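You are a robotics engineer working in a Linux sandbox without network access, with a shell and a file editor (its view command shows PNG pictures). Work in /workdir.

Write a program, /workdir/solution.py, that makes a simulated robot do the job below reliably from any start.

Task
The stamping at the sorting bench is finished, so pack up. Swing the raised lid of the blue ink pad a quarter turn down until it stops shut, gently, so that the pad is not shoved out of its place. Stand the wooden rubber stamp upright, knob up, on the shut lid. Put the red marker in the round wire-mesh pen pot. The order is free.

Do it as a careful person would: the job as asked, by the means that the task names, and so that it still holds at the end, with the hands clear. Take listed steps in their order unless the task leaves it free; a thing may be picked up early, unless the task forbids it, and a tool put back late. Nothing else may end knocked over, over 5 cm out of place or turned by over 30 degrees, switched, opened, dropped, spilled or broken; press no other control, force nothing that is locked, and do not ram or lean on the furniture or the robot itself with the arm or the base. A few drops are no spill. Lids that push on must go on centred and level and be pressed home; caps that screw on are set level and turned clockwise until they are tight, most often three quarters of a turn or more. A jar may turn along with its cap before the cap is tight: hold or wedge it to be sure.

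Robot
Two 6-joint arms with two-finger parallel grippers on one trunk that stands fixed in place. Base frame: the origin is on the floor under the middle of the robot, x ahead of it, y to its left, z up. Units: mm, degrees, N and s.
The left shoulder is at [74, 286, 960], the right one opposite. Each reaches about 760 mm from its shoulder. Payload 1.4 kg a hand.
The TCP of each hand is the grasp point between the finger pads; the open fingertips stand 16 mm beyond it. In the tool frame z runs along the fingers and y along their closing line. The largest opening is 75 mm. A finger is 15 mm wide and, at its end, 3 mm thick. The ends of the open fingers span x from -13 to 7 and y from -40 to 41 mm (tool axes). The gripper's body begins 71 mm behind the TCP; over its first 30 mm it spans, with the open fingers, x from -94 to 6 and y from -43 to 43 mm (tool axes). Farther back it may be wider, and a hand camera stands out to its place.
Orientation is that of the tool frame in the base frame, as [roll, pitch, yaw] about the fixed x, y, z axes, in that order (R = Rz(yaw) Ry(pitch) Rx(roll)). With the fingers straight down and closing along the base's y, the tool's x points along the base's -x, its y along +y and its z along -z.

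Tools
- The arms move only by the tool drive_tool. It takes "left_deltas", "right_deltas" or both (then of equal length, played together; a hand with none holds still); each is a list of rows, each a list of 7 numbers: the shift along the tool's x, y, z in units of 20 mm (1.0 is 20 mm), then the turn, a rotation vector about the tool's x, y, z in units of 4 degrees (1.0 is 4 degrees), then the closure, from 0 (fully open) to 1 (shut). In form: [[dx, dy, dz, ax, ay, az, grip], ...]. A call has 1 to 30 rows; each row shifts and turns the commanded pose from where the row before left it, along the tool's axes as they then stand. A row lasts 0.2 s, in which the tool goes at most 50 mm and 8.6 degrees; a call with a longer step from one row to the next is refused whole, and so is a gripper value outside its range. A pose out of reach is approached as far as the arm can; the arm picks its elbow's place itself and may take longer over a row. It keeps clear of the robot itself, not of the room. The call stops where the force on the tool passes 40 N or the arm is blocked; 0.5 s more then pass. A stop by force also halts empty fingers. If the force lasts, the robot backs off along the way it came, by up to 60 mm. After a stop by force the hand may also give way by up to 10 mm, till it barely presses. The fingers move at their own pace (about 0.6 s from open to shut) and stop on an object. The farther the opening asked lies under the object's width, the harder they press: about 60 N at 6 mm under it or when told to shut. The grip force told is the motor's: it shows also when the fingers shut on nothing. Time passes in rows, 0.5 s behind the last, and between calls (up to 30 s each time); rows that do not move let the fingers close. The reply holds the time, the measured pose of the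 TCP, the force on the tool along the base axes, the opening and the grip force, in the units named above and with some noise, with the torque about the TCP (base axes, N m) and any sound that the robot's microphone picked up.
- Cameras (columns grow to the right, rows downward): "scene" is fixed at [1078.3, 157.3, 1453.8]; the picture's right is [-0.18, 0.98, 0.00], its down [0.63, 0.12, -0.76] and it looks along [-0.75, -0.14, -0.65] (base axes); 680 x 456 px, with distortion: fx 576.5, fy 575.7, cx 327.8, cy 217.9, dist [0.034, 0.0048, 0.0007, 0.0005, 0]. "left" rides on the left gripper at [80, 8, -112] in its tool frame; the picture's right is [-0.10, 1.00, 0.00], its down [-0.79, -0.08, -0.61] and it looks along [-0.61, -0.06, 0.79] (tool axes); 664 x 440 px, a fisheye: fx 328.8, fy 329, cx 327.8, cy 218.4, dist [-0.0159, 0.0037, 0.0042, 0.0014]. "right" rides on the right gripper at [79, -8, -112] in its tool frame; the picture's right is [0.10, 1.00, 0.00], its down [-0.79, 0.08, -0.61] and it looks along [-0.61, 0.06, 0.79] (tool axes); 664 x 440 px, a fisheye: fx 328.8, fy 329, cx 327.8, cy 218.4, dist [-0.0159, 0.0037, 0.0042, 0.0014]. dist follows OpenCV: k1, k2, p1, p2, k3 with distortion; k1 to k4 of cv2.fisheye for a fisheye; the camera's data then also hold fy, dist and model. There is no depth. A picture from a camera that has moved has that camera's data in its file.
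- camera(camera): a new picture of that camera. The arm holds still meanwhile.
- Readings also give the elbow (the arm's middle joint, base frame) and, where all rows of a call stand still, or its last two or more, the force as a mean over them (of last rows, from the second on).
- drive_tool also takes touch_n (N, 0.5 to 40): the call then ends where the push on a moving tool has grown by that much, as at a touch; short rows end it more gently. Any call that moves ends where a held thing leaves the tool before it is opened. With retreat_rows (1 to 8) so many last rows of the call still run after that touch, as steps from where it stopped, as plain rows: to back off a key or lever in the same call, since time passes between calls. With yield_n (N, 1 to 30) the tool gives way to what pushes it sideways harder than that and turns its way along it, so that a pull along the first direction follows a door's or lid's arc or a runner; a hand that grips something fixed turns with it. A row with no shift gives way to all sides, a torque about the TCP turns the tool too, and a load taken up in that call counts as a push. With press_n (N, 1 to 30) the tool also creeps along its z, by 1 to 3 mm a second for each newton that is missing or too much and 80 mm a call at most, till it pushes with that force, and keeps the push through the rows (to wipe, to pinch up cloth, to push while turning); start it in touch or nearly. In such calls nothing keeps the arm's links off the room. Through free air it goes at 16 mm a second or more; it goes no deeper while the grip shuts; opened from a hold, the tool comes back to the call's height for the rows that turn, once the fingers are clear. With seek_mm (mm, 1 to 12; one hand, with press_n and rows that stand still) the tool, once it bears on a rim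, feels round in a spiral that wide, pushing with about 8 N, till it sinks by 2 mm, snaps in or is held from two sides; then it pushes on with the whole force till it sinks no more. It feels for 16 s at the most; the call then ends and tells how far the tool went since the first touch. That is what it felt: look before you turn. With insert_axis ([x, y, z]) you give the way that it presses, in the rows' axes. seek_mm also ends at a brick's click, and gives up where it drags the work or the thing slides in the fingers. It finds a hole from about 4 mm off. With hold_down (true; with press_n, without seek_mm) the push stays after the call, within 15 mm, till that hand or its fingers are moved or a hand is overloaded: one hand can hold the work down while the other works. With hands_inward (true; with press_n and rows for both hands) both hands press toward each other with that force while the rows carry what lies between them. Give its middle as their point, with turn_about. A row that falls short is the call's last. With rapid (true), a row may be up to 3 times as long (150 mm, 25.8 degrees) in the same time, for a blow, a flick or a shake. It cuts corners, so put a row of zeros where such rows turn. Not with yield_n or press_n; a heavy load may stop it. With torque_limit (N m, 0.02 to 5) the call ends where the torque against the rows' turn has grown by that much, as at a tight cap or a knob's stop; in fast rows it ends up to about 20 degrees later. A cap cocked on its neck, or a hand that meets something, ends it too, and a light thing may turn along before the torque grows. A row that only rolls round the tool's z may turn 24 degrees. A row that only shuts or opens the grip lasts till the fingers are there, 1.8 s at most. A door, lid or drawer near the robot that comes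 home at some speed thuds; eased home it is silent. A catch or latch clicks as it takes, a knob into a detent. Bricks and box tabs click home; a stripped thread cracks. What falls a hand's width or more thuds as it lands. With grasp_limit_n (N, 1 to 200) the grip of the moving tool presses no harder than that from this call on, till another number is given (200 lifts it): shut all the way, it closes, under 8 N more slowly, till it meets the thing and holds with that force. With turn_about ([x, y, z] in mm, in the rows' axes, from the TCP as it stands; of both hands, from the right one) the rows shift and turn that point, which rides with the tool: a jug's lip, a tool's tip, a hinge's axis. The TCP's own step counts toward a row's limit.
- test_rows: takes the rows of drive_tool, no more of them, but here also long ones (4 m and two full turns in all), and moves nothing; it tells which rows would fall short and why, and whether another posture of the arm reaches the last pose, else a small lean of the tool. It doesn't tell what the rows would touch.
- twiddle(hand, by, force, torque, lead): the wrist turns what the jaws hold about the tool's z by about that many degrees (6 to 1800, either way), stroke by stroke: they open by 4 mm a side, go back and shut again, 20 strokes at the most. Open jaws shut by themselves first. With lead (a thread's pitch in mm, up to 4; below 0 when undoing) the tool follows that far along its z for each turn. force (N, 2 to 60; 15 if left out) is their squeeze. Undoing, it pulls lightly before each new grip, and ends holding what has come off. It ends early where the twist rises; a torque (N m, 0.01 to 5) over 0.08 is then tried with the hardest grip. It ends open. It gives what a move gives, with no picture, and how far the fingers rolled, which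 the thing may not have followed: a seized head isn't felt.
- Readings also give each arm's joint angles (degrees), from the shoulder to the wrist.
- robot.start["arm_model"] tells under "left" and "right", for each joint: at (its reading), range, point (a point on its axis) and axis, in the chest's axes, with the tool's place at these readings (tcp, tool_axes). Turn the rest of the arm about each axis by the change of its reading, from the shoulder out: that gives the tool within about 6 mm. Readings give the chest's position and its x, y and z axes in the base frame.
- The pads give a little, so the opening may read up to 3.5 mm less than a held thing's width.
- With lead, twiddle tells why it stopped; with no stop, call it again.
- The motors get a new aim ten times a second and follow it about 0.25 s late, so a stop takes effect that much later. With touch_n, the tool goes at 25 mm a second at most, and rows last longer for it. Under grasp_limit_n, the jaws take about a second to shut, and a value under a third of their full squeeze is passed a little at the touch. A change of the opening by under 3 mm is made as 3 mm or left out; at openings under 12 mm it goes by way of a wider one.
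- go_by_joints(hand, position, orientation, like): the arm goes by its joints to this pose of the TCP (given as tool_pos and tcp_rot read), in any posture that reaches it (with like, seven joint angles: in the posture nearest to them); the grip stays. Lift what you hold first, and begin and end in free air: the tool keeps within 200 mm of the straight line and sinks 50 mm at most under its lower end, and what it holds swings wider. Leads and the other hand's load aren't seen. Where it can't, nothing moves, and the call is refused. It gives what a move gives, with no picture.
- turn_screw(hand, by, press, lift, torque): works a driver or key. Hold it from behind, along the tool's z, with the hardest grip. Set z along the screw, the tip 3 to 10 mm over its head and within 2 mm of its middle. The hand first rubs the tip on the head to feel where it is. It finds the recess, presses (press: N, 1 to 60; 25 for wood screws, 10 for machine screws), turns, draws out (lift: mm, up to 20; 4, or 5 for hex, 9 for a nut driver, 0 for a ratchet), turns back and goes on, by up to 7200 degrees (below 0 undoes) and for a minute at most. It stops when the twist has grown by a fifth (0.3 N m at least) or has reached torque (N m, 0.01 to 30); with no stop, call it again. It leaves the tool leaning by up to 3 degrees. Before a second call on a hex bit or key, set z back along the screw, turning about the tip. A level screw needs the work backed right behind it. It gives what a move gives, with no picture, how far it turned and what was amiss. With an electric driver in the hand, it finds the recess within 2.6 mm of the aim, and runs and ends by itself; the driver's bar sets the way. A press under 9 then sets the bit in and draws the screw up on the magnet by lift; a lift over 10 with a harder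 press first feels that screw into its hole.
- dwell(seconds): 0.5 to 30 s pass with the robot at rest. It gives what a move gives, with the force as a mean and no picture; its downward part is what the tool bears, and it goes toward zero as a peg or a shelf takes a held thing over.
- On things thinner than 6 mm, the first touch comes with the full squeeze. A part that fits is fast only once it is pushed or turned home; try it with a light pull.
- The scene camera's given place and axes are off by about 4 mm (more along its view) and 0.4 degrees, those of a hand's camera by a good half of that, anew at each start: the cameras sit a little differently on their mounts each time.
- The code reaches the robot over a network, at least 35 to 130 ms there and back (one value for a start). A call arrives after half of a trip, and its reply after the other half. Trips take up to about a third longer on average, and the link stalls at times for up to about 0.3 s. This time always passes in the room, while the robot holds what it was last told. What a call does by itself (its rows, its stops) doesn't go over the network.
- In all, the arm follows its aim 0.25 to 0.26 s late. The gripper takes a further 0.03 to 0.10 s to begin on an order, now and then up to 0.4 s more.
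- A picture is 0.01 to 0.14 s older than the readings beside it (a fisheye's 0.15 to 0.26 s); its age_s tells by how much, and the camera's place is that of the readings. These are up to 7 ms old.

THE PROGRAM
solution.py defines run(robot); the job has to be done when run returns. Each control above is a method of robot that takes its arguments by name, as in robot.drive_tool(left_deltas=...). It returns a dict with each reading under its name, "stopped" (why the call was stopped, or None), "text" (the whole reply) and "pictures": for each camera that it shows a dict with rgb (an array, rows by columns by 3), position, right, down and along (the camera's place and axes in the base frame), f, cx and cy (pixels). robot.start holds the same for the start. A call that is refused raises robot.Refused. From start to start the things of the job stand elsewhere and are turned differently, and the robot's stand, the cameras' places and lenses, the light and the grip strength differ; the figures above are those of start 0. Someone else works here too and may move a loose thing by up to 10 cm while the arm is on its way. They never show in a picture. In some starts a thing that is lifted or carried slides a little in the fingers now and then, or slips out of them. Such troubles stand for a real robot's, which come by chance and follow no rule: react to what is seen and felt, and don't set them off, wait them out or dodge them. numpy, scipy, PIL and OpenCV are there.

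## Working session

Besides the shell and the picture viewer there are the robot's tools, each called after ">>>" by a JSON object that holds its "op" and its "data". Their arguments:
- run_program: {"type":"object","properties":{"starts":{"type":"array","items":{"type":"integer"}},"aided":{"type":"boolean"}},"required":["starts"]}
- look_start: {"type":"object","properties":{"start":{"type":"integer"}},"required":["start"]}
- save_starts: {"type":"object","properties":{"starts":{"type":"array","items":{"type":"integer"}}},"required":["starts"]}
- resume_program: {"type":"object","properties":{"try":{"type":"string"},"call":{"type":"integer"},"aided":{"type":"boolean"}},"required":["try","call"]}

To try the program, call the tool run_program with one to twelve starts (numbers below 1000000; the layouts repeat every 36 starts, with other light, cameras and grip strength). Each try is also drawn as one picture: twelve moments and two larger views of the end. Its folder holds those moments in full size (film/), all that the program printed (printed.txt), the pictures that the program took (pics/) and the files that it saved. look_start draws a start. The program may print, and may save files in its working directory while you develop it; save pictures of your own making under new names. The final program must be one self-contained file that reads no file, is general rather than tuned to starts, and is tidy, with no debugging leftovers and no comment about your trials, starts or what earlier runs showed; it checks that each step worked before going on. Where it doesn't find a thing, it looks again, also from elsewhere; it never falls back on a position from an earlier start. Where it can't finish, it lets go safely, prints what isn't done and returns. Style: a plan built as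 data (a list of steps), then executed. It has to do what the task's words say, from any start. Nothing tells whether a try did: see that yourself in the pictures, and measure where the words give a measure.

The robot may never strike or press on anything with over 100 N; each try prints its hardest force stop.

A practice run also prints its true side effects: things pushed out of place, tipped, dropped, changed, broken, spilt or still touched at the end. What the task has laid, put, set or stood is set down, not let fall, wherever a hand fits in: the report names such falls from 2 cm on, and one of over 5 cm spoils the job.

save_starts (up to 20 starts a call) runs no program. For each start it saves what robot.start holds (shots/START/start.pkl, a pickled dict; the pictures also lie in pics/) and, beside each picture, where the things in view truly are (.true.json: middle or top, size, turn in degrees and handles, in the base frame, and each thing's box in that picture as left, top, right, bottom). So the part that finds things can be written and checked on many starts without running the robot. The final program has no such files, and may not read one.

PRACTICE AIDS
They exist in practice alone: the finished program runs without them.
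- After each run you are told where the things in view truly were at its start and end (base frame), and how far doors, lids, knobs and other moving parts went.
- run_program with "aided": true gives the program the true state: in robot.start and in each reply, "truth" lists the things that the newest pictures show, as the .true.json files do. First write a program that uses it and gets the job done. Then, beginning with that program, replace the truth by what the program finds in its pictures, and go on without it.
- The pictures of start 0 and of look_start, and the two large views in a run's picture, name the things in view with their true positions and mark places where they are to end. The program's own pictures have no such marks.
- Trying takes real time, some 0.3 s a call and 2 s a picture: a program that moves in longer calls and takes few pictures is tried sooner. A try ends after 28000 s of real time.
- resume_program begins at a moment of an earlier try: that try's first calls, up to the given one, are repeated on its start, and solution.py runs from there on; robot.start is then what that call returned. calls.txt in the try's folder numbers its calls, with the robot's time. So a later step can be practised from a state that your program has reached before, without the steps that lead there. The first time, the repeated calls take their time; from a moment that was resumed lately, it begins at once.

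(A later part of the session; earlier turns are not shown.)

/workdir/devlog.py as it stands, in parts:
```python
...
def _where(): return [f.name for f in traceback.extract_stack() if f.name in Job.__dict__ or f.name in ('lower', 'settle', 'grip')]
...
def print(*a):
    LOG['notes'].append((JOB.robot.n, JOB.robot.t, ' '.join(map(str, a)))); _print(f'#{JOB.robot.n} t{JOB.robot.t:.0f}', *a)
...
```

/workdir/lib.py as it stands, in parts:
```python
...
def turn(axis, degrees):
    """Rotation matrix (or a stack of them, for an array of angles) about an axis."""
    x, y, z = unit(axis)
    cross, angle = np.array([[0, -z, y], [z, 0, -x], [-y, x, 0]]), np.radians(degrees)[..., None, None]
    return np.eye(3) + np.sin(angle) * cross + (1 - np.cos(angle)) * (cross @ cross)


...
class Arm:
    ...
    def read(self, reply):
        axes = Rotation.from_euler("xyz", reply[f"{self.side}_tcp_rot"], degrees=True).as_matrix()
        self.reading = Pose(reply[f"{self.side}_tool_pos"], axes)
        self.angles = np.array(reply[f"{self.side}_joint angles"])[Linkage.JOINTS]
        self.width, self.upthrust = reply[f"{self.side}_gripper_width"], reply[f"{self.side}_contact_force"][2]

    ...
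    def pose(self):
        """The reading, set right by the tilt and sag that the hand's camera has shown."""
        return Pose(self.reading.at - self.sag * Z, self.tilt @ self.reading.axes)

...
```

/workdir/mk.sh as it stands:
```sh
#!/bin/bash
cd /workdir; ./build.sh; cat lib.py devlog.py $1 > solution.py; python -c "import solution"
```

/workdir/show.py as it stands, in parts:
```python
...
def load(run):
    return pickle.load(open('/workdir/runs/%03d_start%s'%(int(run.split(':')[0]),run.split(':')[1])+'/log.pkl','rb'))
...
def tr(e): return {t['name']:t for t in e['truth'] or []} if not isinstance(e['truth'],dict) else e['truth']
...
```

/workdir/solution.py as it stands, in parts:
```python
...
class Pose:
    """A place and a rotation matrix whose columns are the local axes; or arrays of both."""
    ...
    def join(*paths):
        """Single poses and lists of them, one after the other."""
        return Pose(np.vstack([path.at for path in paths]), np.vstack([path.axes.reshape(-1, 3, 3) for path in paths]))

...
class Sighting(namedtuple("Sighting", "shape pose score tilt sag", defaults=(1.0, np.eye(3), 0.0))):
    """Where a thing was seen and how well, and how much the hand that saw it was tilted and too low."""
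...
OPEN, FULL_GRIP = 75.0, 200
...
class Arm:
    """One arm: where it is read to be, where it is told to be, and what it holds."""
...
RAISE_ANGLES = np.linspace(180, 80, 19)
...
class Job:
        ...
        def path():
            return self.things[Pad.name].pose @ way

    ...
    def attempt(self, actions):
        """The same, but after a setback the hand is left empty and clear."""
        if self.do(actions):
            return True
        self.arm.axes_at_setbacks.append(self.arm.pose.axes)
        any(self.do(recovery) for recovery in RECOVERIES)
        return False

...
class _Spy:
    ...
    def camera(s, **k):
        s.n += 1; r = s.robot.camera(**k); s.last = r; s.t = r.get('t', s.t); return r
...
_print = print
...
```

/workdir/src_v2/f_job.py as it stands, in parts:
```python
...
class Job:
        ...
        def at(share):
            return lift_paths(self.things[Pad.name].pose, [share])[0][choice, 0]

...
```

```bash
cd /workdir; cat src/b_shapes.py
```

```text
# ---------------------------------------------------------------- what the things look like

EDGE_BINS = 12
WOOD, RED, SHADED_RED, WHITE, GREY, TIN, FELT, LID, HIDDEN, CLOTH = COLOURS = range(EDGE_BINS, EDGE_BINS + 10)

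# Outline points with their tangents, and points that should show a colour, in the thing's own frame.
Template = namedtuple("Template", "points tangents spots colours")


class Box:
    def __init__(self, low, high, pose=ORIGIN):
        self.low, self.high, self.pose = np.array(low, float), np.array(high, float), pose

    def outline(self, eye, step):
        points, tangents = [], []
        for axis, corner in product(range(3), product(*zip(self.low, self.high))):
            if corner[axis] == self.low[axis] and self.high[axis] - self.low[axis] > 10:
                line = np.outer(spaced(0, self.high[axis] - self.low[axis], step), np.eye(3)[axis]) + corner
                points.append(self.pose.outer(line))
                tangents.append(np.tile(self.pose.axes[:, axis], (len(line), 1)))
        return np.vstack(points), np.vstack(tangents)

    def covers(self, eye, points, beyond):
        """Whether the sight line to each point (with beyond: also past it) runs through the box."""
        start = self.pose.inner(eye)
        ray = self.pose.inner(points) - start + 1e-9
        a, b = (self.low + 0.5 - start) / ray, (self.high - 0.5 - start) / ray
        enter, leave = np.minimum(a, b).max(-1), np.maximum(a, b).min(-1)
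        return (enter < leave) & (beyond | (enter < 1))

    def distance(self, points):
        local = self.pose.inner(points)
        return np.linalg.norm(local - np.clip(local, self.low, self.high), axis=-1)


class Ball:
    def __init__(self, middle, radius):
        self.middle, self.radius = np.array(middle, float), radius

    def outline(self, eye, step):
        sight = unit(self.middle - eye)
        spokes = turn(sight, spaced(0, 360, np.degrees(step / self.radius))) @ unit(np.cross(sight, [0.6, 0.7, 0.1]))
        return self.middle + self.radius * spokes, np.cross(sight, spokes)

    def covers(self, eye, points, beyond):
        ray = unit(points - eye)
        depth = ray @ (self.middle - eye)
        near = np.linalg.norm(eye + depth[:, None] * ray - self.middle, axis=1) < self.radius - 0.5
        return near & (beyond | (depth < np.linalg.norm(points - eye, axis=1)))

    def distance(self, points):
        return np.linalg.norm(points - self.middle, axis=-1) - self.radius


class Post:
    """An upright cylinder."""

    def __init__(self, foot, radius, height):
        self.foot, self.radius, self.height = np.array(foot, float), radius, height

    def distance(self, points):
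        x, y, z = np.moveaxis(points - self.foot, -1, 0)
        return np.hypot(np.maximum(np.hypot(x, y) - self.radius, 0), z - np.clip(z, 0, self.height))


CROSSBEAM = Box([-70, -430, 803], [168, 430, 872])
TRUNK = [CROSSBEAM, Post((0, 0, 0), 75, 810), Post((0, 0, 860), 40, 700), Post((60, 300, 860), 48, 130), Post((60, -300, 860), 48, 130)]


def seen_outline(solids, eye, step, silhouette):
    points, tangents = map(np.vstack, zip(*(solid.outline(eye, step) for solid in solids)))
    hidden = np.any([solid.covers(eye, points, silhouette) for solid in solids], axis=0)
    shown = ~hidden | hidden.all()
    return points[shown], tangents[shown]


def ring(radius, height, step):
    spokes = turn(Z, spaced(0, 360, np.degrees(step / radius))) @ X
    return radius * spokes + height * Z, np.cross(Z, spokes)


def painted(*groups):
    spots = np.vstack([np.reshape(points, (-1, 3)) for _, points in groups]).astype(float)
    return spots, np.concatenate([np.full(np.size(points) // 3, colour) for colour, points in groups])


class Pad:
    """The ink pad: origin under its middle, x along the hinge, the hinge at +y."""
    name = "ink pad"
    HALF_LENGTH, HALF_WIDTH, WIDTH, HINGE_Z, FELT_Z, TOP = 55.0, 36.0, 72.0, 8.0, 10.0, 15.0
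    rest, key_spot, key_colour, span = ORIGIN, 8 * Z, TIN, 66.0
    balls = np.array(list(product([-48, -24, 0, 24, 48], [-29, 0, 29], [5], [9])), float)

    def __init__(self, lid_angle, lid_colour, fair):
        self.lid_angle, self.lid_colour, self.fair = lid_angle, lid_colour, fair
        self.yaws = np.arange(0, 360 if lid_angle else 180, 7.5)
        a, b = self.HALF_LENGTH, self.HALF_WIDTH
        self.lid = Pose(np.array([0, b, self.HINGE_Z]), turn(X, -lid_angle))
        self.solids = [Box([-a, -b, 0], [a, b, self.TOP])] if not lid_angle else [
            Box([-a, -b, 5], [a, b, 7]),
            Box([5.5 - a, 4.5 - b, 8.8], [a - 5.5, b - 4.5, self.FELT_Z]),
            Box([0.5 - a, 0.5 - 2 * b, 0], [a - 0.5, -1, 7.5], self.lid)]

    def template(self, eye, step):
        face = np.array(list(product([-36, -12, 12, 36], [-18, 18], [self.FELT_Z])))
        lid = self.lid.outer(face - [0, self.HALF_WIDTH, 5])
        behind = 122 if self.lid_angle > 90 else 50
        around = [*product([-35, 35], [-50, behind], [0]), (-69, 0, 0), (69, 0, 0)]
        hidden = self.solids[-1].covers(eye, face, False)
        faces = [(FELT, face[~hidden]), (HIDDEN, face[hidden]), (self.lid_colour, lid[::2])] if self.lid_angle else [(LID, lid)]
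        return Template(*seen_outline(self.solids, eye, 2 * step, False), *painted(*faces, (CLOTH, around)))


class FlatLid:
    """The far edges of a lid that lies flat open, which are all that tell it from one that stands."""
    key_spot = Pad.key_spot

    def template(self, eye, step):
        whole = FLAT_PAD.template(eye, step)
        far = whole.points[:, 1] > Pad.HALF_WIDTH + 16
        return whole._replace(points=whole.points[far], tangents=whole.tangents[far])


class Stamp:
    """The stamp: origin under its foot, z up to the knob, x along the block."""
    name = "rubber stamp"
    KNOB, KNOB_RADIUS = 60.5 * Z, 16.3
    key_spot, key_colour, span = 20 * Z, WOOD, 45.0
    solids = [Box([-30, -15, 3], [30, 15, 16]), Ball(KNOB, KNOB_RADIUS), Ball(47 * Z, 11), Ball(36 * Z, 7), Ball(25 * Z, 8)]
    balls = np.array([[0, 0, 60.5, 17], [0, 0, 36, 12], *product([-22, 0, 22], [-7, 7], [10], [10])], float)

    def __init__(self, rest, fair):
        self.rest, self.fair, self.upright = rest, fair, rest.axes[2, 2] > 0.99
        self.yaws = np.arange(0, 180 if self.upright else 360, 15.0)

    def template(self, eye, step):
        points, tangents = seen_outline(self.solids, eye, step, True)
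        middles = np.where(points[:, 2:] > 30, self.KNOB, 12 * Z)
        away = np.cross(tangents, unit(points - eye))
        around = points + 6 * unit(away * np.sum(away * (points - middles), axis=1, keepdims=True))
        around = around[points[:, 2] < 22]
        wood = [*product([-22, 22], [-8, 8], [16]), *product([-8, 8], [-8, 8], [61]), (0, 0, 40), (0, 0, 20)]
        return Template(points, tangents, *painted((WOOD, wood), (CLOTH, around[::max(1, len(around) // 6)])))


class Marker:
    """The marker: origin at the white end, z along it to the cap's end."""
    name = "red marker"
    LENGTH, RADIUS, BARREL = 164.5, 7.0, (20.0, 118.5)
    rest = Pose(np.array([-LENGTH / 2, 0, RADIUS]), turn(Y, 90))
    key_spot, key_colour, span, yaws, fair = LENGTH / 2 * Z, RED, LENGTH / 2, np.arange(0, 360, 5.0), 0.38
    solids = [Post((0, 0, 0), RADIUS + 1, LENGTH)]
    balls = np.array([[0, 0, z, 8] for z in np.linspace(7, LENGTH - 7, 12)])

    def template(self, eye, step):
        side = unit(np.cross(Z, eye))
        front = np.cross(side, Z) * self.RADIUS

        def along(low, high, offsets, gap):
            return np.array([z * Z + offset * side for z in spaced(low, high, gap) for offset in offsets])

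        sides = along(2, self.LENGTH - 2, (-self.RADIUS, self.RADIUS), 3 * step)
        bands = [z * Z + front + offset * side for z in self.BARREL for offset in (-2, 2)]
        ends = [z * Z + front * np.sign((eye[2] - z) * (1 if z else -1)) * -0.8 for z in (0, self.LENGTH)]
        tangents = [Z] * len(sides) + [side] * (len(bands) + len(ends))
        return Template(np.vstack([sides, bands, ends]), np.array(tangents), *painted(
            (WHITE, along(2, 14, (-2, 2), 6) + front), (RED, along(*self.BARREL, (-4, 4), 17) + 0.8 * front),
            (GREY, along(122, self.LENGTH, (-3, 3), 14) + 0.9 * front), (CLOTH, along(0, self.LENGTH, (-14, 14), 55))))


class Pot:
    """The pen pot: origin under its middle."""
    name = "pen pot"
    RADIUS, HEIGHT = 40.0, 98.0
    rest, key_spot, key_colour, span, yaws, fair = ORIGIN, 2 * Z, GREY, RADIUS, np.zeros(1), 0.32

    def __init__(self, *contents):
        self.solids = [Post((0, 0, 0), self.RADIUS + 1, self.HEIGHT), *contents]

    def template(self, eye, step):
        rim, rim_tangents = ring(self.RADIUS - 1.5, self.HEIGHT - 2, 2 * step)
        across = 2.4 * unit(np.cross(rim_tangents, rim - eye))
        foot, foot_tangents = ring(self.RADIUS, 1.5, step)
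        foot[foot @ eye < self.RADIUS ** 2, 2] = 8
        return Template(np.vstack([rim + across, rim - across, foot]), np.vstack([rim_tangents, rim_tangents, foot_tangents]),
                        *painted((GREY, rim[::max(1, len(rim) // 10)]), (GREY, ring(30, 2, 20)[0]), (CLOTH, ring(52, 0, 32)[0])))


SHUT_PAD, OPEN_PAD, FLAT_PAD = PAD_FORMS = Pad(0.0, LID, 0.48), Pad(85.0, TIN, 0.42), Pad(180.0, LID, 0.40)
LEANING_PAD = Pad(73.0, TIN, 0.42)
MARKER, POT, FULL_POT = Marker(), Pot(), Pot(Post(Pot.HEIGHT * Z, 68, 70))
STAMP, STAMP_ON_LID = Stamp(ORIGIN, 0.36), Stamp(Pose(Pad.TOP * Z), 0.36)
STAMP_ON_SIDE, STAMP_ON_END = Stamp(Pose([0, 20, 16], turn(X, 90)), 0.39), Stamp(Pose([-20, 0, 35], turn(Y, 108.5)), 0.43)
```

```bash
cd /workdir; export OMP_NUM_THREADS=1 OPENBLAS_NUM_THREADS=1; cat t_drift.py; cat hist.py; python hist.py 057:73 0 300 stamp | awk '{k=$5$6$7$8; if (k!=p) print; p=k}'
```

```text
from show import *
for d in sorted(sum((glob.glob(f'runs/{a}_*') for a in sys.argv[1:]),[])):
    try: L=pickle.load(open(d+'/log.pkl','rb'))
    except Exception: continue
    prev=None; out=[]
    for e in L['views']:
        T=tr(e)
        if 'ink pad' in T:
            c=np.array(T['ink pad']['centre']); lid=T.get('ink pad lid',{}).get('now')
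            if prev and np.linalg.norm(c-prev[0])>1.5: out.append(f"#{prev[2]}-{e['n']} {prev[4]} {((c-prev[0])@turn(Z,prev[1]))[:2].round().astype(int).tolist()} lid {prev[3]}->{lid}")
            prev=(c,T['ink pad']['yaw'],e['n'],lid,[w for w in e['where'] if w not in('do','attempt','try_step','view')][0])
    if out: print(d[5:],' | '.join(out))
from show import *
L=load(sys.argv[1]); lo,hi=map(int,sys.argv[2:4]); names=sys.argv[4].split(',')
for e in L['views']:
    if lo<=e['n']<=hi:
        T=tr(e); print(e['n'],round(e['t'],1),e['cam'],(e['where'] or [''])[-1],[(t['centre'],t.get('yaw',t.get('now')),t.get('tilt','')) for n in names for k,t in T.items() if k.endswith(n)])
3 10.2 scene locate [([424.0, -219.0, 759.0], -111.0, 0)]
70 203.7 scene glance [([400.0, -237.0, 759.0], -110.0, 0)]
264 556.4 scene glance []
266 560.7 scene glance [([400.0, -237.0, 759.0], -110.0, 0)]
291 595.9 scene glance [([392.0, -239.0, 810.0], -110.0, 2)]
293 603.5 scene glance [([457.0, -154.0, 799.0], -2.0, 2)]
296 607.9 scene glance [([562.0, -204.0, 802.0], -2.0, 3)]
```

```bash
cd /workdir; cat exp4.py exp12.py exp18.py; ls runs | cut -d_ -f1 | uniq -c | tail -30 | tr '\n' ' '
```

```text
# experiment harness: resumes with the true places as first beliefs
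def _truth_things(job):
    r = job.robot.camera(camera='scene'); T = {t['name']: t for t in r['truth']}
    def P(n): return Pose([*T[n]['centre'][:2], 720.], turn(Z, T[n]['yaw']))
    a = T['ink pad lid']['now']
    job.things[Pad.name] = Sighting(FLAT_PAD if a > 130 else OPEN_PAD if a > 30 else SHUT_PAD, P(Pad.name)); job.forms[Pad.name] = [job.things[Pad.name].shape]
    job.things[Stamp.name] = Sighting(STAMP, P(Stamp.name)); job.things[Pot.name] = Sighting(POT, P(Pot.name))
    R = turn(Z, T[Marker.name]['yaw'] + 90); job.things[Marker.name] = Sighting(MARKER, Pose(P(Marker.name).at + R @ X * 7.75, R) @ MARKER.rest)
def _tell(job, cam='scene'):
    job.view(None if cam == 'scene' else job.arm); T = {t['name']: t for t in job.robot.last['truth']}
    print('truth', [(T[n]['centre'], T[n].get('now', T[n].get('yaw'))) for n in ('ink pad', 'ink pad lid') if n in T])
def _exp(robot):
    job = Job(robot); _truth_things(job)
    job.raise_lid(); _tell(job)
_run = _exp
VARIANTS = [1, 2]
def _state(job):
    r = job.robot.robot.camera(camera='scene'); T = {t['name']: t for t in r['truth']}
    return np.array(T["ink pad"]["centre"]), T['ink pad']['yaw'], T['ink pad lid']['now']
def _knock(job):
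    _truth_things(job); pad = job.things[Pad.name]
    if pad.shape is not OPEN_PAD: return
    mirror = Things({**job.things, Pad.name: pad._replace(pose=pad.pose @ Pose([0, 72, 0], turn(Z, 180)))})
    axes, arm = cheapest([(*Planner(arm, mirror).push(), arm) for arm in job.arms], "knock")
    job.take_turn(arm); path = push_path(mirror[Pad.name].pose, axes, np.linspace(132, 60, 10)); job.things[Pad.name] = pad._replace(shape=SHUT_PAD)
    job.travel(path[0].shifted(60 * Z), 0.); arm.follow(arm.as_read(path), 8); arm.line(arm.pose.shifted(60 * Z)); job.park()
def _exp(robot):
    global V
    job = Job(robot)
    for V in VARIANTS:
        job.attempt([(_knock,)]); a = _state(job)
        if a[2] < 170: job.attempt([(_knock,)]); a = _state(job)
        if a[2] < 170: _print('not flat', a[2]); break
        _truth_things(job); n = job.robot.n; job.attempt([(Job.raise_lid,)]); job.park(); b = _state(job)
        _print(V, '#', n, 'lid', b[2], 'pad', ((b[0] - a[0]) @ turn(Z, a[1]))[:2].round(), (b[1] - a[1] + 180) % 360 - 180)
_run = _exp
def _exp(robot):
    job = Job(robot)
    job.attempt([(_knock,)]); a = _state(job)
    if a[2] < 170: job.attempt([(_knock,)]); a = _state(job)
    if a[2] < 170: _print('not flat', a[2]); return
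    _truth_things(job); job.forms[Pad.name] = PAD_FORMS
    def say(tag):
        b = _state(job); _print(tag, '#', job.robot.n, job.arm.side, 'lid', b[2], 'pad', ((b[0] - a[0]) @ turn(Z, a[1]))[:2].round(), (b[1] - a[1] + 180) % 360 - 180)
    _lead = Job.lead_pad
    def lead(self, plan):
        def p(planner):
            r = plan(planner); lead.last = r; return r
        try: _lead(self, p)
        finally: r = lead.last; say(f'c{r[0]:.0f} at {r[1][0].outer(16 * Z).round()} swivel {turn_vector(r[3].axes)[2]:.0f}')
    Job.lead_pad = lead
    for _ in range(3):
        job.attempt(PLAN[0].actions)
        if job.attempt(PLAN[0].checks): break
    say('end')
_run = _exp
      1 028       1 029       1 030       1 031       1 032       1 033       4 034       1 035       4 036       6 037       2 038      12 039       4 040       6 041       6 042       6 043      12 044       2 045       2 046       2 047       8 048       8 049      12 050      10 051       6 052      12 053       6 054       4 055      10 056      12 057 
```

```bash
cd /workdir; export OMP_NUM_THREADS=1 OPENBLAS_NUM_THREADS=1; grep -H "lid " runs/04[4-9]*/printed.txt runs/05*/printed.txt | grep -v setback | sed 's#runs/##; s#/printed.txt##' | cut -c1-170 | tail -120
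```

```text
050_start50:#385 t861 Not done: shut the lid of the ink pad; stand the stamp on the shut lid.
051_start0:1 # 9 lid 180.0 pad [-11. -31.] -22.0
051_start11:1 # 16 lid 79.4 pad [ 7. -3.] -12.0
051_start14:1 # 9 lid 180.0 pad [-14. -21.] -3.0
051_start19:1 # 9 lid 83.1 pad [-2. -8.] 0.0
051_start2:1 # 11 lid 80.4 pad [ 2. -3.] -1.0
051_start20:1 # 9 lid 180.0 pad [-1. -1.] -13.0
051_start21:1 # 9 lid 180.0 pad [-3. -2.] -5.0
051_start24:1 # 14 lid 82.4 pad [ 5. -2.] 15.0
051_start4:1 # 8 lid 180.0 pad [6. 2.] -4.0
051_start6:1 # 9 lid 180.0 pad [  1. -20.] -4.0
052_start0:24 # 9 lid 180.0 pad [0. 0.] 0.0
052_start0:36 # 11 lid 180.0 pad [0. 0.] 0.0
052_start11:24 # 9 lid 180.0 pad [  7. -37.] 5.0
052_start11:36 # 42 lid 180.0 pad [ 23. -47.] 8.0
052_start14:24 # 9 lid 180.0 pad [  5. -24.] 1.0
052_start14:36 # 44 lid 180.0 pad [ -8. -37.] -1.0
052_start19:24 # 9 lid 86.1 pad [  0. -15.] 3.0
052_start19:36 # 45 lid 180.0 pad [ -1. -46.] 2.0
052_start2:24 # 11 lid 180.0 pad [  2. -33.] 0.0
052_start2:36 # 41 lid 180.0 pad [ -2. -38.] 0.0
052_start21:24 # 9 lid 180.0 pad [ -2. -19.] -5.0
052_start21:36 # 40 lid 180.0 pad [ -3. -39.] -4.0
053_start0:c11 at [ 34. 106.   6.] swivel 40 # 37 left lid 89.6 pad [-4.  3.] 27.0
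053_start0:c0 at [ 0. 30. 64.] swivel -24 # 60 right lid 82.6 pad [ 6. -3.] 3.0
053_start0:end # 87 right lid -0.0 pad [ 8. -5.] 3.0
053_start11:c7 at [-54.  82.   6.] swivel -10 # 37 right lid 180.0 pad [-3. -6.] -6.0
053_start11:c0 at [ 0. 30. 64.] swivel 12 # 40 right lid 180.0 pad [-3. -6.] -6.0
053_start11:c12 at [-54.  82.   5.] swivel 0 # 71 right lid 180.0 pad [-11.  -9.] -3.0
053_start11:c0 at [ 0. 30. 66.] swivel 8 # 74 right lid 180.0 pad [-11.  -9.] -3.0
053_start11:c10 at [-54.  82.   6.] swivel 0 # 81 right lid 180.0 pad [-11.  -9.] -3.0
053_start11:end # 85 right lid 180.0 pad [-11.  -9.] -3.0
053_start15:c44 at [-54.  82.   6.] swivel 60 # 19 right lid 180.0 pad [0. 0.] 0.0
053_start15:c28 at [-54.  82.   6.] swivel 20 # 32 right lid 180.0 pad [0. 0.] 0.0
053_start15:c36 at [-54.  82.   6.] swivel 20 # 45 right lid 180.0 pad [0. 0.] 0.0
053_start15:end # 48 right lid 180.0 pad [0. 0.] 0.0
053_start16:c7 at [  0. 106.   6.] swivel 10 # 35 left lid 89.1 pad [8. 3.] 5.0
053_start16:c0 at [ 0. 30. 65.] swivel -5 # 58 right lid 87.1 pad [ -0. -10.] 1.0
053_start16:end # 86 right lid -0.0 pad [ -2. -13.] 1.0
053_start18:c13 at [-34. 106.   2.] swivel -40 # 40 right lid 87.1 pad [  2. -13.] -38.0
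053_start18:c0 at [ 0. 30. 64.] swivel 37 # 67 right lid 77.4 pad [-70.  25.] -25.0
053_start18:end # 100 right lid -0.0 pad [-70.  25.] -24.0
053_start20:c14 at [54. 82.  6.] swivel -20 # 37 right lid 82.2 pad [2. 7.] -22.0
053_start20:c0 at [ 0. 30. 64.] swivel 22 # 56 right lid 77.1 pad [-4.  9.] 0.0
053_start20:end # 83 right lid -0.0 pad [-4.  9.] 0.0
053_start21:c3 at [ 34. 106.   5.] swivel 0 # 35 left lid 83.8 pad [-4.  4.] -5.0
053_start21:end # 66 right lid -0.0 pad [-2.  6.] -5.0
053_start29:c2026 at [ 34. 106.   5.] swivel 40 # 13 left lid 180.0 pad [0. 0.] 0.0
053_start29:c30 at [-54.  82.   5.] swivel 70 # 45 right lid 180.0 pad [47. -1.] 66.0
053_start29:c0 at [ 0. 30. 64.] swivel -74 # 48 right lid 180.0 pad [47. -1.] 66.0
053_start29:c10 at [ 34. 106.   5.] swivel 0 # 82 right lid 71.2 pad [43.  6.] 49.0
053_start29:c0 at [ 0. 30. 66.] swivel -67 # 85 right lid 71.2 pad [43.  6.] 49.0
053_start29:end # 93 right lid 71.2 pad [43.  6.] 49.0
053_start31:c23 at [  0. 106.   5.] swivel -50 # 16 right lid 175.3 pad [40. 45.] 3.0
053_start31:c42 at [ 34. 106.   4.] swivel 50 # 28 right lid 175.3 pad [40. 45.] 3.0
053_start31:c43 at [ 34. 106.   4.] swivel 50 # 37 right lid 175.3 pad [40. 45.] 3.0
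053_start31:end # 41 right lid 175.3 pad [40. 45.] 3.0
053_start5:c13 at [ 34. 106.   6.] swivel 40 # 38 left lid 87.2 pad [2. 3.] 32.0
053_start5:c1 at [ 0. 30. 68.] swivel -33 # 57 left lid 83.7 pad [  3. -10.] 0.0
053_start5:end # 85 right lid -0.0 pad [  3. -15.] 0.0
053_start7:c20 at [-34. 106.   2.] swivel 70 # 43 right lid 180.0 pad [23. 45.] 69.0
053_start7:c0 at [ 0. 30. 65.] swivel -72 # 46 right lid 180.0 pad [23. 45.] 69.0
053_start7:c7 at [  0. 106.   2.] swivel 10 # 76 right lid 85.3 pad [39. 37.] 81.0
053_start7:c0 at [ 0. 30. 65.] swivel -83 # 94 right lid 82.8 pad [-7. -5.] -2.0
053_start7:end # 120 right lid -0.0 pad [-7. -5.] -2.0
055_start11:1 # 9 lid 180.0 pad [-44. -52.] -11.0
055_start11:200 # 23 lid 81.6 pad [-11.   3.] -29.0
055_start20:1 # 9 lid 82.9 pad [2. 4.] -22.0
055_start20:200 # 47 lid 180.0 pad [0. 0.] 0.0
```

```bash
cd /workdir; export OMP_NUM_THREADS=1 OPENBLAS_NUM_THREADS=1; cat > t_inc.py <<'E'
from show import *
tot=0
for d in sorted(sum((glob.glob(f'runs/{a}_*') for a in sys.argv[1:]),[])):
    try: L=pickle.load(open(d+'/log.pkl','rb'))
    except Exception: continue
    txt=open(d+'/printed.txt').read()
    if 'done' not in txt: continue
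    tot+=1; prev=None; moved=[]; mx=0; flat=None
    for e in L['views']:
        T=tr(e)
        if 'ink pad' in T:
            c=np.array(T['ink pad']['centre']); lid=T.get('ink pad lid',{}).get('now') or 0
            if lid>170 and flat is None: flat=c
            if prev is not None and np.linalg.norm(c-prev)>25 and not moved: moved=[e['n'],((c-prev)@turn(Z,T['ink pad']['yaw']))[:2].round().tolist(),[w for w in e['where'] if w not in('do','attempt','try_step','view')][0]]
            prev=c
    if moved or flat is not None or 'All done' not in txt: print(d[5:],moved,'FLAT %s'%(prev-flat)[:2] if flat is not None else '', txt.strip().split('\n')[-1][:60])
print(tot)
E
python t_inc.py 03[4-9] 04[0-9] 050 054 056 057
```

```text
039_start0 [11, [84.0, -10.0], 'shut_lid']  #140 t252 All done.
039_start3 [23, [-54.0, -29.0], 'check_lid']  #121 t234 All done.
040_start4 []  #223 t363 Not done: stand the stamp on the shut lid.
040_start5 [16, [-89.0, -31.0], 'shut_lid']  #277 t495 All done.
040_start7 [18, [50.0, -11.0], 'shut_lid']  #215 t345 Not done: stand the stamp on the shut lid.
041_start10 [16, [-47.0, -3.0], 'shut_lid']  #285 t572 All done.
041_start4 []  #128 t246 Not done: stand the stamp on the shut lid.
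041_start5 [16, [-78.0, -23.0], 'shut_lid']  #184 t354 All done.
041_start7 []  #209 t564 Not done: stand the stamp on the shut lid.
041_start9 [16, [-56.0, -22.0], 'shut_lid'] FLAT [9. 9.] #356 t873 All done.
044_start42 [21, [77.0, -53.0], 'shut_lid'] FLAT [-1.  0.] #201 t415 All done.
044_start53 []  #166 t443 Not done: put the marker in the pen pot.
045_start3 []  #34 t68 Not done: put the marker in the pen pot.
050_start50 [17, [38.0, -62.0], 'shut_lid'] FLAT [-4.  9.] #385 t861 Not done: shut the lid of the ink pad; stand the s
050_start61 [21, [29.0, -72.0], 'shut_lid'] FLAT [-2. -1.] #394 t954 Not done: put the marker in the pen pot.
050_start62 [17, [-54.0, -26.0], 'shut_lid']  #102 t418 Not done: put the marker in the pen pot.
054_start9 [19, [-60.0, -46.0], 'shut_lid'] FLAT [ -8. -12.] #200 t378 All done.
056_start69 [27, [-79.0, -16.0], 'check_lid']  #156 t264 All done.
057_start73 [16, [22.0, -56.0], 'shut_lid'] FLAT [ -5. -32.] #321 t640 All done.
057_start74 [15, [45.0, -44.0], 'shut_lid'] FLAT [-6.  9.] #191 t340 All done.
057_start77 [17, [-57.0, -16.0], 'shut_lid']  #160 t296 All done.
057_start80 [26, [-84.0, -32.0], 'check_lid']  #147 t263 All done.
057_start84 [25, [50.0, 8.0], 'check_lid']  #149 t264 All done.
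94
```

```bash
cd /workdir; sed -n 60,70p runs/057_start73/calls.txt | cut -c1-300; cat replay.py; ls runs/057_start73 runs/057_start73/pics | head -20
```

```text
60 179.4 s drive_tool
61 180.2 s drive_tool
62 181.4 s drive_tool
63 186.3 s drive_tool
64 192.1 s drive_tool
65 193.3 s drive_tool
66 194.1 s drive_tool
67 196.0 s drive_tool
68 198.2 s drive_tool
69 203.7 s drive_tool
70 203.7 s camera
"""state(RUN:START, n): a Job as it stood after call n"""
from show import *
class Fake:
    def __init__(s, i): s.start = pickle.load(open(f'/workdir/shots/{i%36}/start.pkl','rb')); s.Refused = ValueError
def state(run, n):
    L = load(run); job = Job(Fake(int(run.split(':')[1])))
    e = ([e for e in L['views'] if e['n'] > n] + L['views'][-1:])[0]
    for k, s in e['things'].items(): job.things[k] = sg(s)
    for a in job.arms:
        d = e['arms'][a.side]; a.tilt, a.sag, a.reading, a.width, a.angles = d['tilt'], d['sag'], Pose(*d['reading']), d['width'], d['angles']
        if d['load']: a.load = Load(Sighting(getattr(lib, d['load'][0]), ORIGIN), Pose(*d['load'][2]), Pose(*d['load'][1]))
        ms = [m for m in L['moves'] if m['side'] == a.side and m['n'] <= n]
        if ms:
            m = ms[-1]; a.read({f'{a.side}_tcp_rot': m['rot'], f'{a.side}_tool_pos': m['pos'], f'{a.side}_joint angles': m['q'], f'{a.side}_gripper_width': m['w'], f'{a.side}_contact_force': m['F']}); a.aim = Pose(*m['aim']); job.last = a if m['n'] == n else getattr(job, 'last', a)
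    job.arm = job.last
    return job
runs/057_start73:
calls.txt
film
film.png
log.pkl
pics
printed.txt
solution.py

runs/057_start73/pics:
000_left.json
000_left.png
000_right.json
000_right.png
000_scene.json
000_scene.png
004_scene.json
004_scene.png
007_scene.json
007_scene.png
```

```bash
cd /workdir; export OMP_NUM_THREADS=1 OPENBLAS_NUM_THREADS=1; cat > mkres.py <<'E'
"""mkres.py RUN:START n exp.py... : solution.py that resumes with the beliefs held after call n"""
import subprocess
from show import *
run, n = sys.argv[1], int(sys.argv[2]); L = load(run)
e = [e for e in L['views'] if e['n'] > n][0]
def lst(x): return x.tolist() if isinstance(x, np.ndarray) else [lst(i) for i in x] if isinstance(x, (list, tuple)) else {k: lst(v) for k, v in x.items()} if isinstance(x, dict) else float(x) if isinstance(x, np.floating) else x
arms = {}
for side, d in e['arms'].items():
    ms = [m for m in L['moves'] if m['side'] == side and m['n'] <= n]
    arms[side] = dict(tilt=d['tilt'], sag=d['sag'], aim=ms[-1]['aim'] if ms else None, last=bool(ms) and ms[-1]['n'] == n)
src = f'''
STATE = {lst(dict(things=e['things'], arms=arms))!r}
def _resumed(robot):
    job = Job(robot)
    for k, s in STATE['things'].items(): job.things[k] = Sighting(globals()[s[0]], Pose(*s[1]), s[2])
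    for a in job.arms:
        d = STATE['arms'][a.side]; a.tilt, a.sag, a.opening = np.array(d['tilt']), d['sag'], min(a.width, OPEN)
        if d['aim']: a.aim = Pose(*d['aim'])
        if d['last']: job.arm = a
    return job
def _state(job):
    r = job.robot.robot.camera(camera='scene'); T = {{t['name']: t for t in r['truth']}}
    p = T.get('ink pad', dict(centre=[0, 0, 0], yaw=0))
    return np.array(p['centre']), p['yaw'], T.get('ink pad lid', {{}}).get('now'), p.get('tilt')
def _say(job, a, tag):
    b = _state(job); _print(tag, '#', job.robot.n, job.arm.side, 'lid', b[2], 'pad', ((b[0] - a[0]) @ turn(Z, a[1])).round(), (b[1] - a[1] + 180) % 360 - 180, 'tilt', b[3], 'trail', (job.arm.reading.at - job.arm.aim.at).round(), 'w', job.arm.width)
'''
open('v/res.py', 'w').write(src + ''.join(open(f).read() for f in sys.argv[3:]))
subprocess.run(['./mk.sh', 'v/res.py'])
E
cat > exp20.py <<'E'
def _exp(robot):
    job = _resumed(robot); a = _state(job); _follow = Arm.follow
    def follow(self, path, speed, opening=None):
        if speed == 8 and path.at.shape == (19, 3):
            _say(job, a, 'gripped')
            for lo, hi in ((0, 5), (5, 10), (10, 13), (13, 16), (16, 19)):
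                _follow(self, path[lo:hi], speed); _say(job, a, f'to {RAISE_ANGLES[hi - 1]:.0f}')
        else: _follow(self, path, speed, opening)
    Arm.follow = follow
    job.attempt([(Job.raise_lid,)]); _say(job, a, 'end')
_run = _exp
E
python mkres.py 057:73 47 exp20.py
```

```text
(no output)
```

>>> {"op": "resume_program", "data": {"try": "057_start73", "call": 47, "aided": true}}

```text
start 73: the program ran to its end; ended at 199 s after 36 calls; force stops 0; side effects: none; picture: runs/058_start73/film.png
truly, at the start (base frame, mm): ink pad lid middle [550.0, -60.0, 764.0], turned to 85.0 degrees (shut 0.0, open 180.0); rubber stamp middle [424.0, -219.0, 759.0], turned -111.0 degrees; ink pad middle [544.0, -98.0, 726.0], turned -9.0 degrees; red marker middle [565.0, 5.0, 727.0], turned -90.0 degrees; pen pot middle [436.0, 238.0, 769.0], turned 91.0 degrees
truly, at the end (base frame, mm): ink pad lid middle [568.0, -113.0, 723.0], turned to 180.0 degrees (shut 0.0, open 180.0); rubber stamp middle [404.0, -235.0, 759.0], turned -109.0 degrees; ink pad middle [555.0, -184.0, 726.0], turned -10.0 degrees; red marker middle [565.0, 5.0, 727.0], turned -90.0 degrees; pen pot middle [436.0, 238.0, 769.0], turned 91.0 degrees; marker cap middle [631.0, 5.0, 727.0], turned -90.0 degrees; oblong clear tub middle [799.0, -59.0, 754.0], turned -92.0 degrees; oblong transfer offcut middle [800.0, -327.0, 725.0], its own corners [[785.0, -302.0, 724.0], [787.0, -354.0, 724.0], [815.0, -353.0, 724.0], [813.0, -301.0, 724.0]], 100% lying open; cut-out transfer middle [823.0, -311.0, 725.0], its own corners [[796.0, -286.0, 724.0], [797.0, -335.0, 726.0], [849.0, -317.0, 724.0], [849.0, -304.0, 724.0]], 100% lying open; coral bowl middle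 [964.0, -211.0, 763.0], turned -90.0 degrees; blank grey slip middle [793.0, -543.0, 731.0], its own corners [[781.0, -516.0, 730.0], [784.0, -571.0, 730.0], [805.0, -570.0, 730.0], [802.0, -515.0, 729.0]], 100% lying open
truly, parts that move: ink pad lid turns from 0 (shut) to 180 (open) degrees: 85 at the start, 85 to 180 on the way, 180 at the end
gripped # 19 right lid 180.0 pad [ 2. -3.  1.] 0.0 tilt 0 trail [6. 3. 5.] w 2.5
to 158 # 20 right lid 162.2 pad [-9. -4.  0.] 0.0 tilt 0 trail [-2. -0. -8.] w 2.5
to 130 # 21 right lid 132.5 pad [-13.  -1.   0.] -2.0 tilt 0 trail [-2.  1. -8.] w 2.3
to 113 # 22 right lid 124.5 pad [-11.   3.   6.] -4.0 tilt 10 trail [1. 2. 4.] w 2.3
to 97 # 23 right lid 99.3 pad [-13.   1.   1.] -4.0 tilt 1 trail [-1.  1.  1.] w 2.5
to 80 # 24 right lid 92.8 pad [-10. -11.   1.] -4.0 tilt 1 trail [1. 2. 3.] w 2.5
end # 28 right lid 180.0 pad [-10. -10.   0.] -4.0 tilt 0 trail [-0.  2. -5.] w 18.5
```

```bash
cd /workdir; export OMP_NUM_THREADS=1 OPENBLAS_NUM_THREADS=1; cat > exp21.py <<'E'
def _exp(robot):
    job = _resumed(robot); a = _state(job); _drive = Arm.drive; on = []
    def drive(self, aims, openings=None, **k):
        _drive(self, aims, openings, **k)
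        if k.get('grasp_limit_n') and not on: on.append(1); _print('axes', (self.pose.axes.T @ turn(Z, a[1])).round(2).tolist())
        if on: _say(job, a, _where()[-1]); job.robot.robot.camera(camera=self.side)
    Arm.drive = drive
    job.attempt([(Job.raise_lid,)]); _say(job, a, 'end')
_run = _exp
E
python mkres.py 057:73 47 exp21.py
```

```text
(no output)
```

>>> {"op": "resume_program", "data": {"try": "057_start73", "call": 47, "aided": true}}

```text
start 73: the program ran to its end; ended at 196 s after 38 calls; force stops 0; side effects: none; picture: runs/059_start73/film.png
truly, at the start (base frame, mm): ink pad lid middle [550.0, -60.0, 764.0], turned to 85.0 degrees (shut 0.0, open 180.0); rubber stamp middle [424.0, -219.0, 759.0], turned -111.0 degrees; ink pad middle [544.0, -98.0, 726.0], turned -9.0 degrees; red marker middle [565.0, 5.0, 727.0], turned -90.0 degrees; pen pot middle [436.0, 238.0, 769.0], turned 91.0 degrees
truly, at the end (base frame, mm): ink pad lid middle [567.0, -134.0, 764.0], turned to 84.5 degrees (shut 0.0, open 180.0); rubber stamp middle [405.0, -235.0, 759.0], turned -109.0 degrees; ink pad middle [558.0, -172.0, 726.0], turned -13.0 degrees; red marker middle [565.0, 5.0, 727.0], turned -90.0 degrees; pen pot middle [436.0, 238.0, 769.0], turned 91.0 degrees; marker cap middle [631.0, 5.0, 727.0], turned -90.0 degrees; oblong clear tub middle [799.0, -59.0, 754.0], turned -92.0 degrees; oblong transfer offcut middle [800.0, -327.0, 725.0], its own corners [[785.0, -302.0, 724.0], [787.0, -354.0, 724.0], [815.0, -353.0, 724.0], [813.0, -301.0, 724.0]], 100% lying open; cut-out transfer middle [823.0, -311.0, 725.0], its own corners [[796.0, -286.0, 724.0], [797.0, -335.0, 726.0], [849.0, -317.0, 724.0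], [849.0, -304.0, 724.0]], 100% lying open; coral bowl middle [964.0, -211.0, 763.0], turned -90.0 degrees; blank grey slip middle [793.0, -543.0, 731.0], its own corners [[781.0, -516.0, 730.0], [784.0, -571.0, 730.0], [805.0, -570.0, 730.0], [802.0, -515.0, 729.0]], 100% lying open
truly, parts that move: ink pad lid turns from 0 (shut) to 180 (open) degrees: 85 at the start, 84.5 to 180 on the way, 84.5 at the end
axes [[-0.76, 0.0, -0.65], [0.01, 1.0, -0.0], [0.65, -0.01, -0.76]]
grip # 19 right lid 180.0 pad [ 2. -3.  1.] 0.0 tilt 0 trail [4. 3. 5.] w 1.6
lead_pad # 20 right lid 84.5 pad [-8.  2.  0.] -7.0 tilt 0 trail [2. 2. 4.] w 3.2
grip # 21 right lid 84.5 pad [-8.  2.  0.] -7.0 tilt 0 trail [2. 2. 4.] w 18.4
grip # 22 right lid 84.5 pad [-8.  2.  0.] -7.0 tilt 0 trail [2. 2. 4.] w 18.4
lead_pad # 23 right lid 84.5 pad [-8.  2.  0.] -7.0 tilt 0 trail [-1.  3. -7.] w 18.4
withdraw # 24 right lid 84.5 pad [-8.  2.  0.] -7.0 tilt 0 trail [ 1.  1. -4.] w 18.4
end # 24 right lid 84.5 pad [-8.  2.  0.] -7.0 tilt 0 trail [ 1.  1. -4.] w 18.4
```

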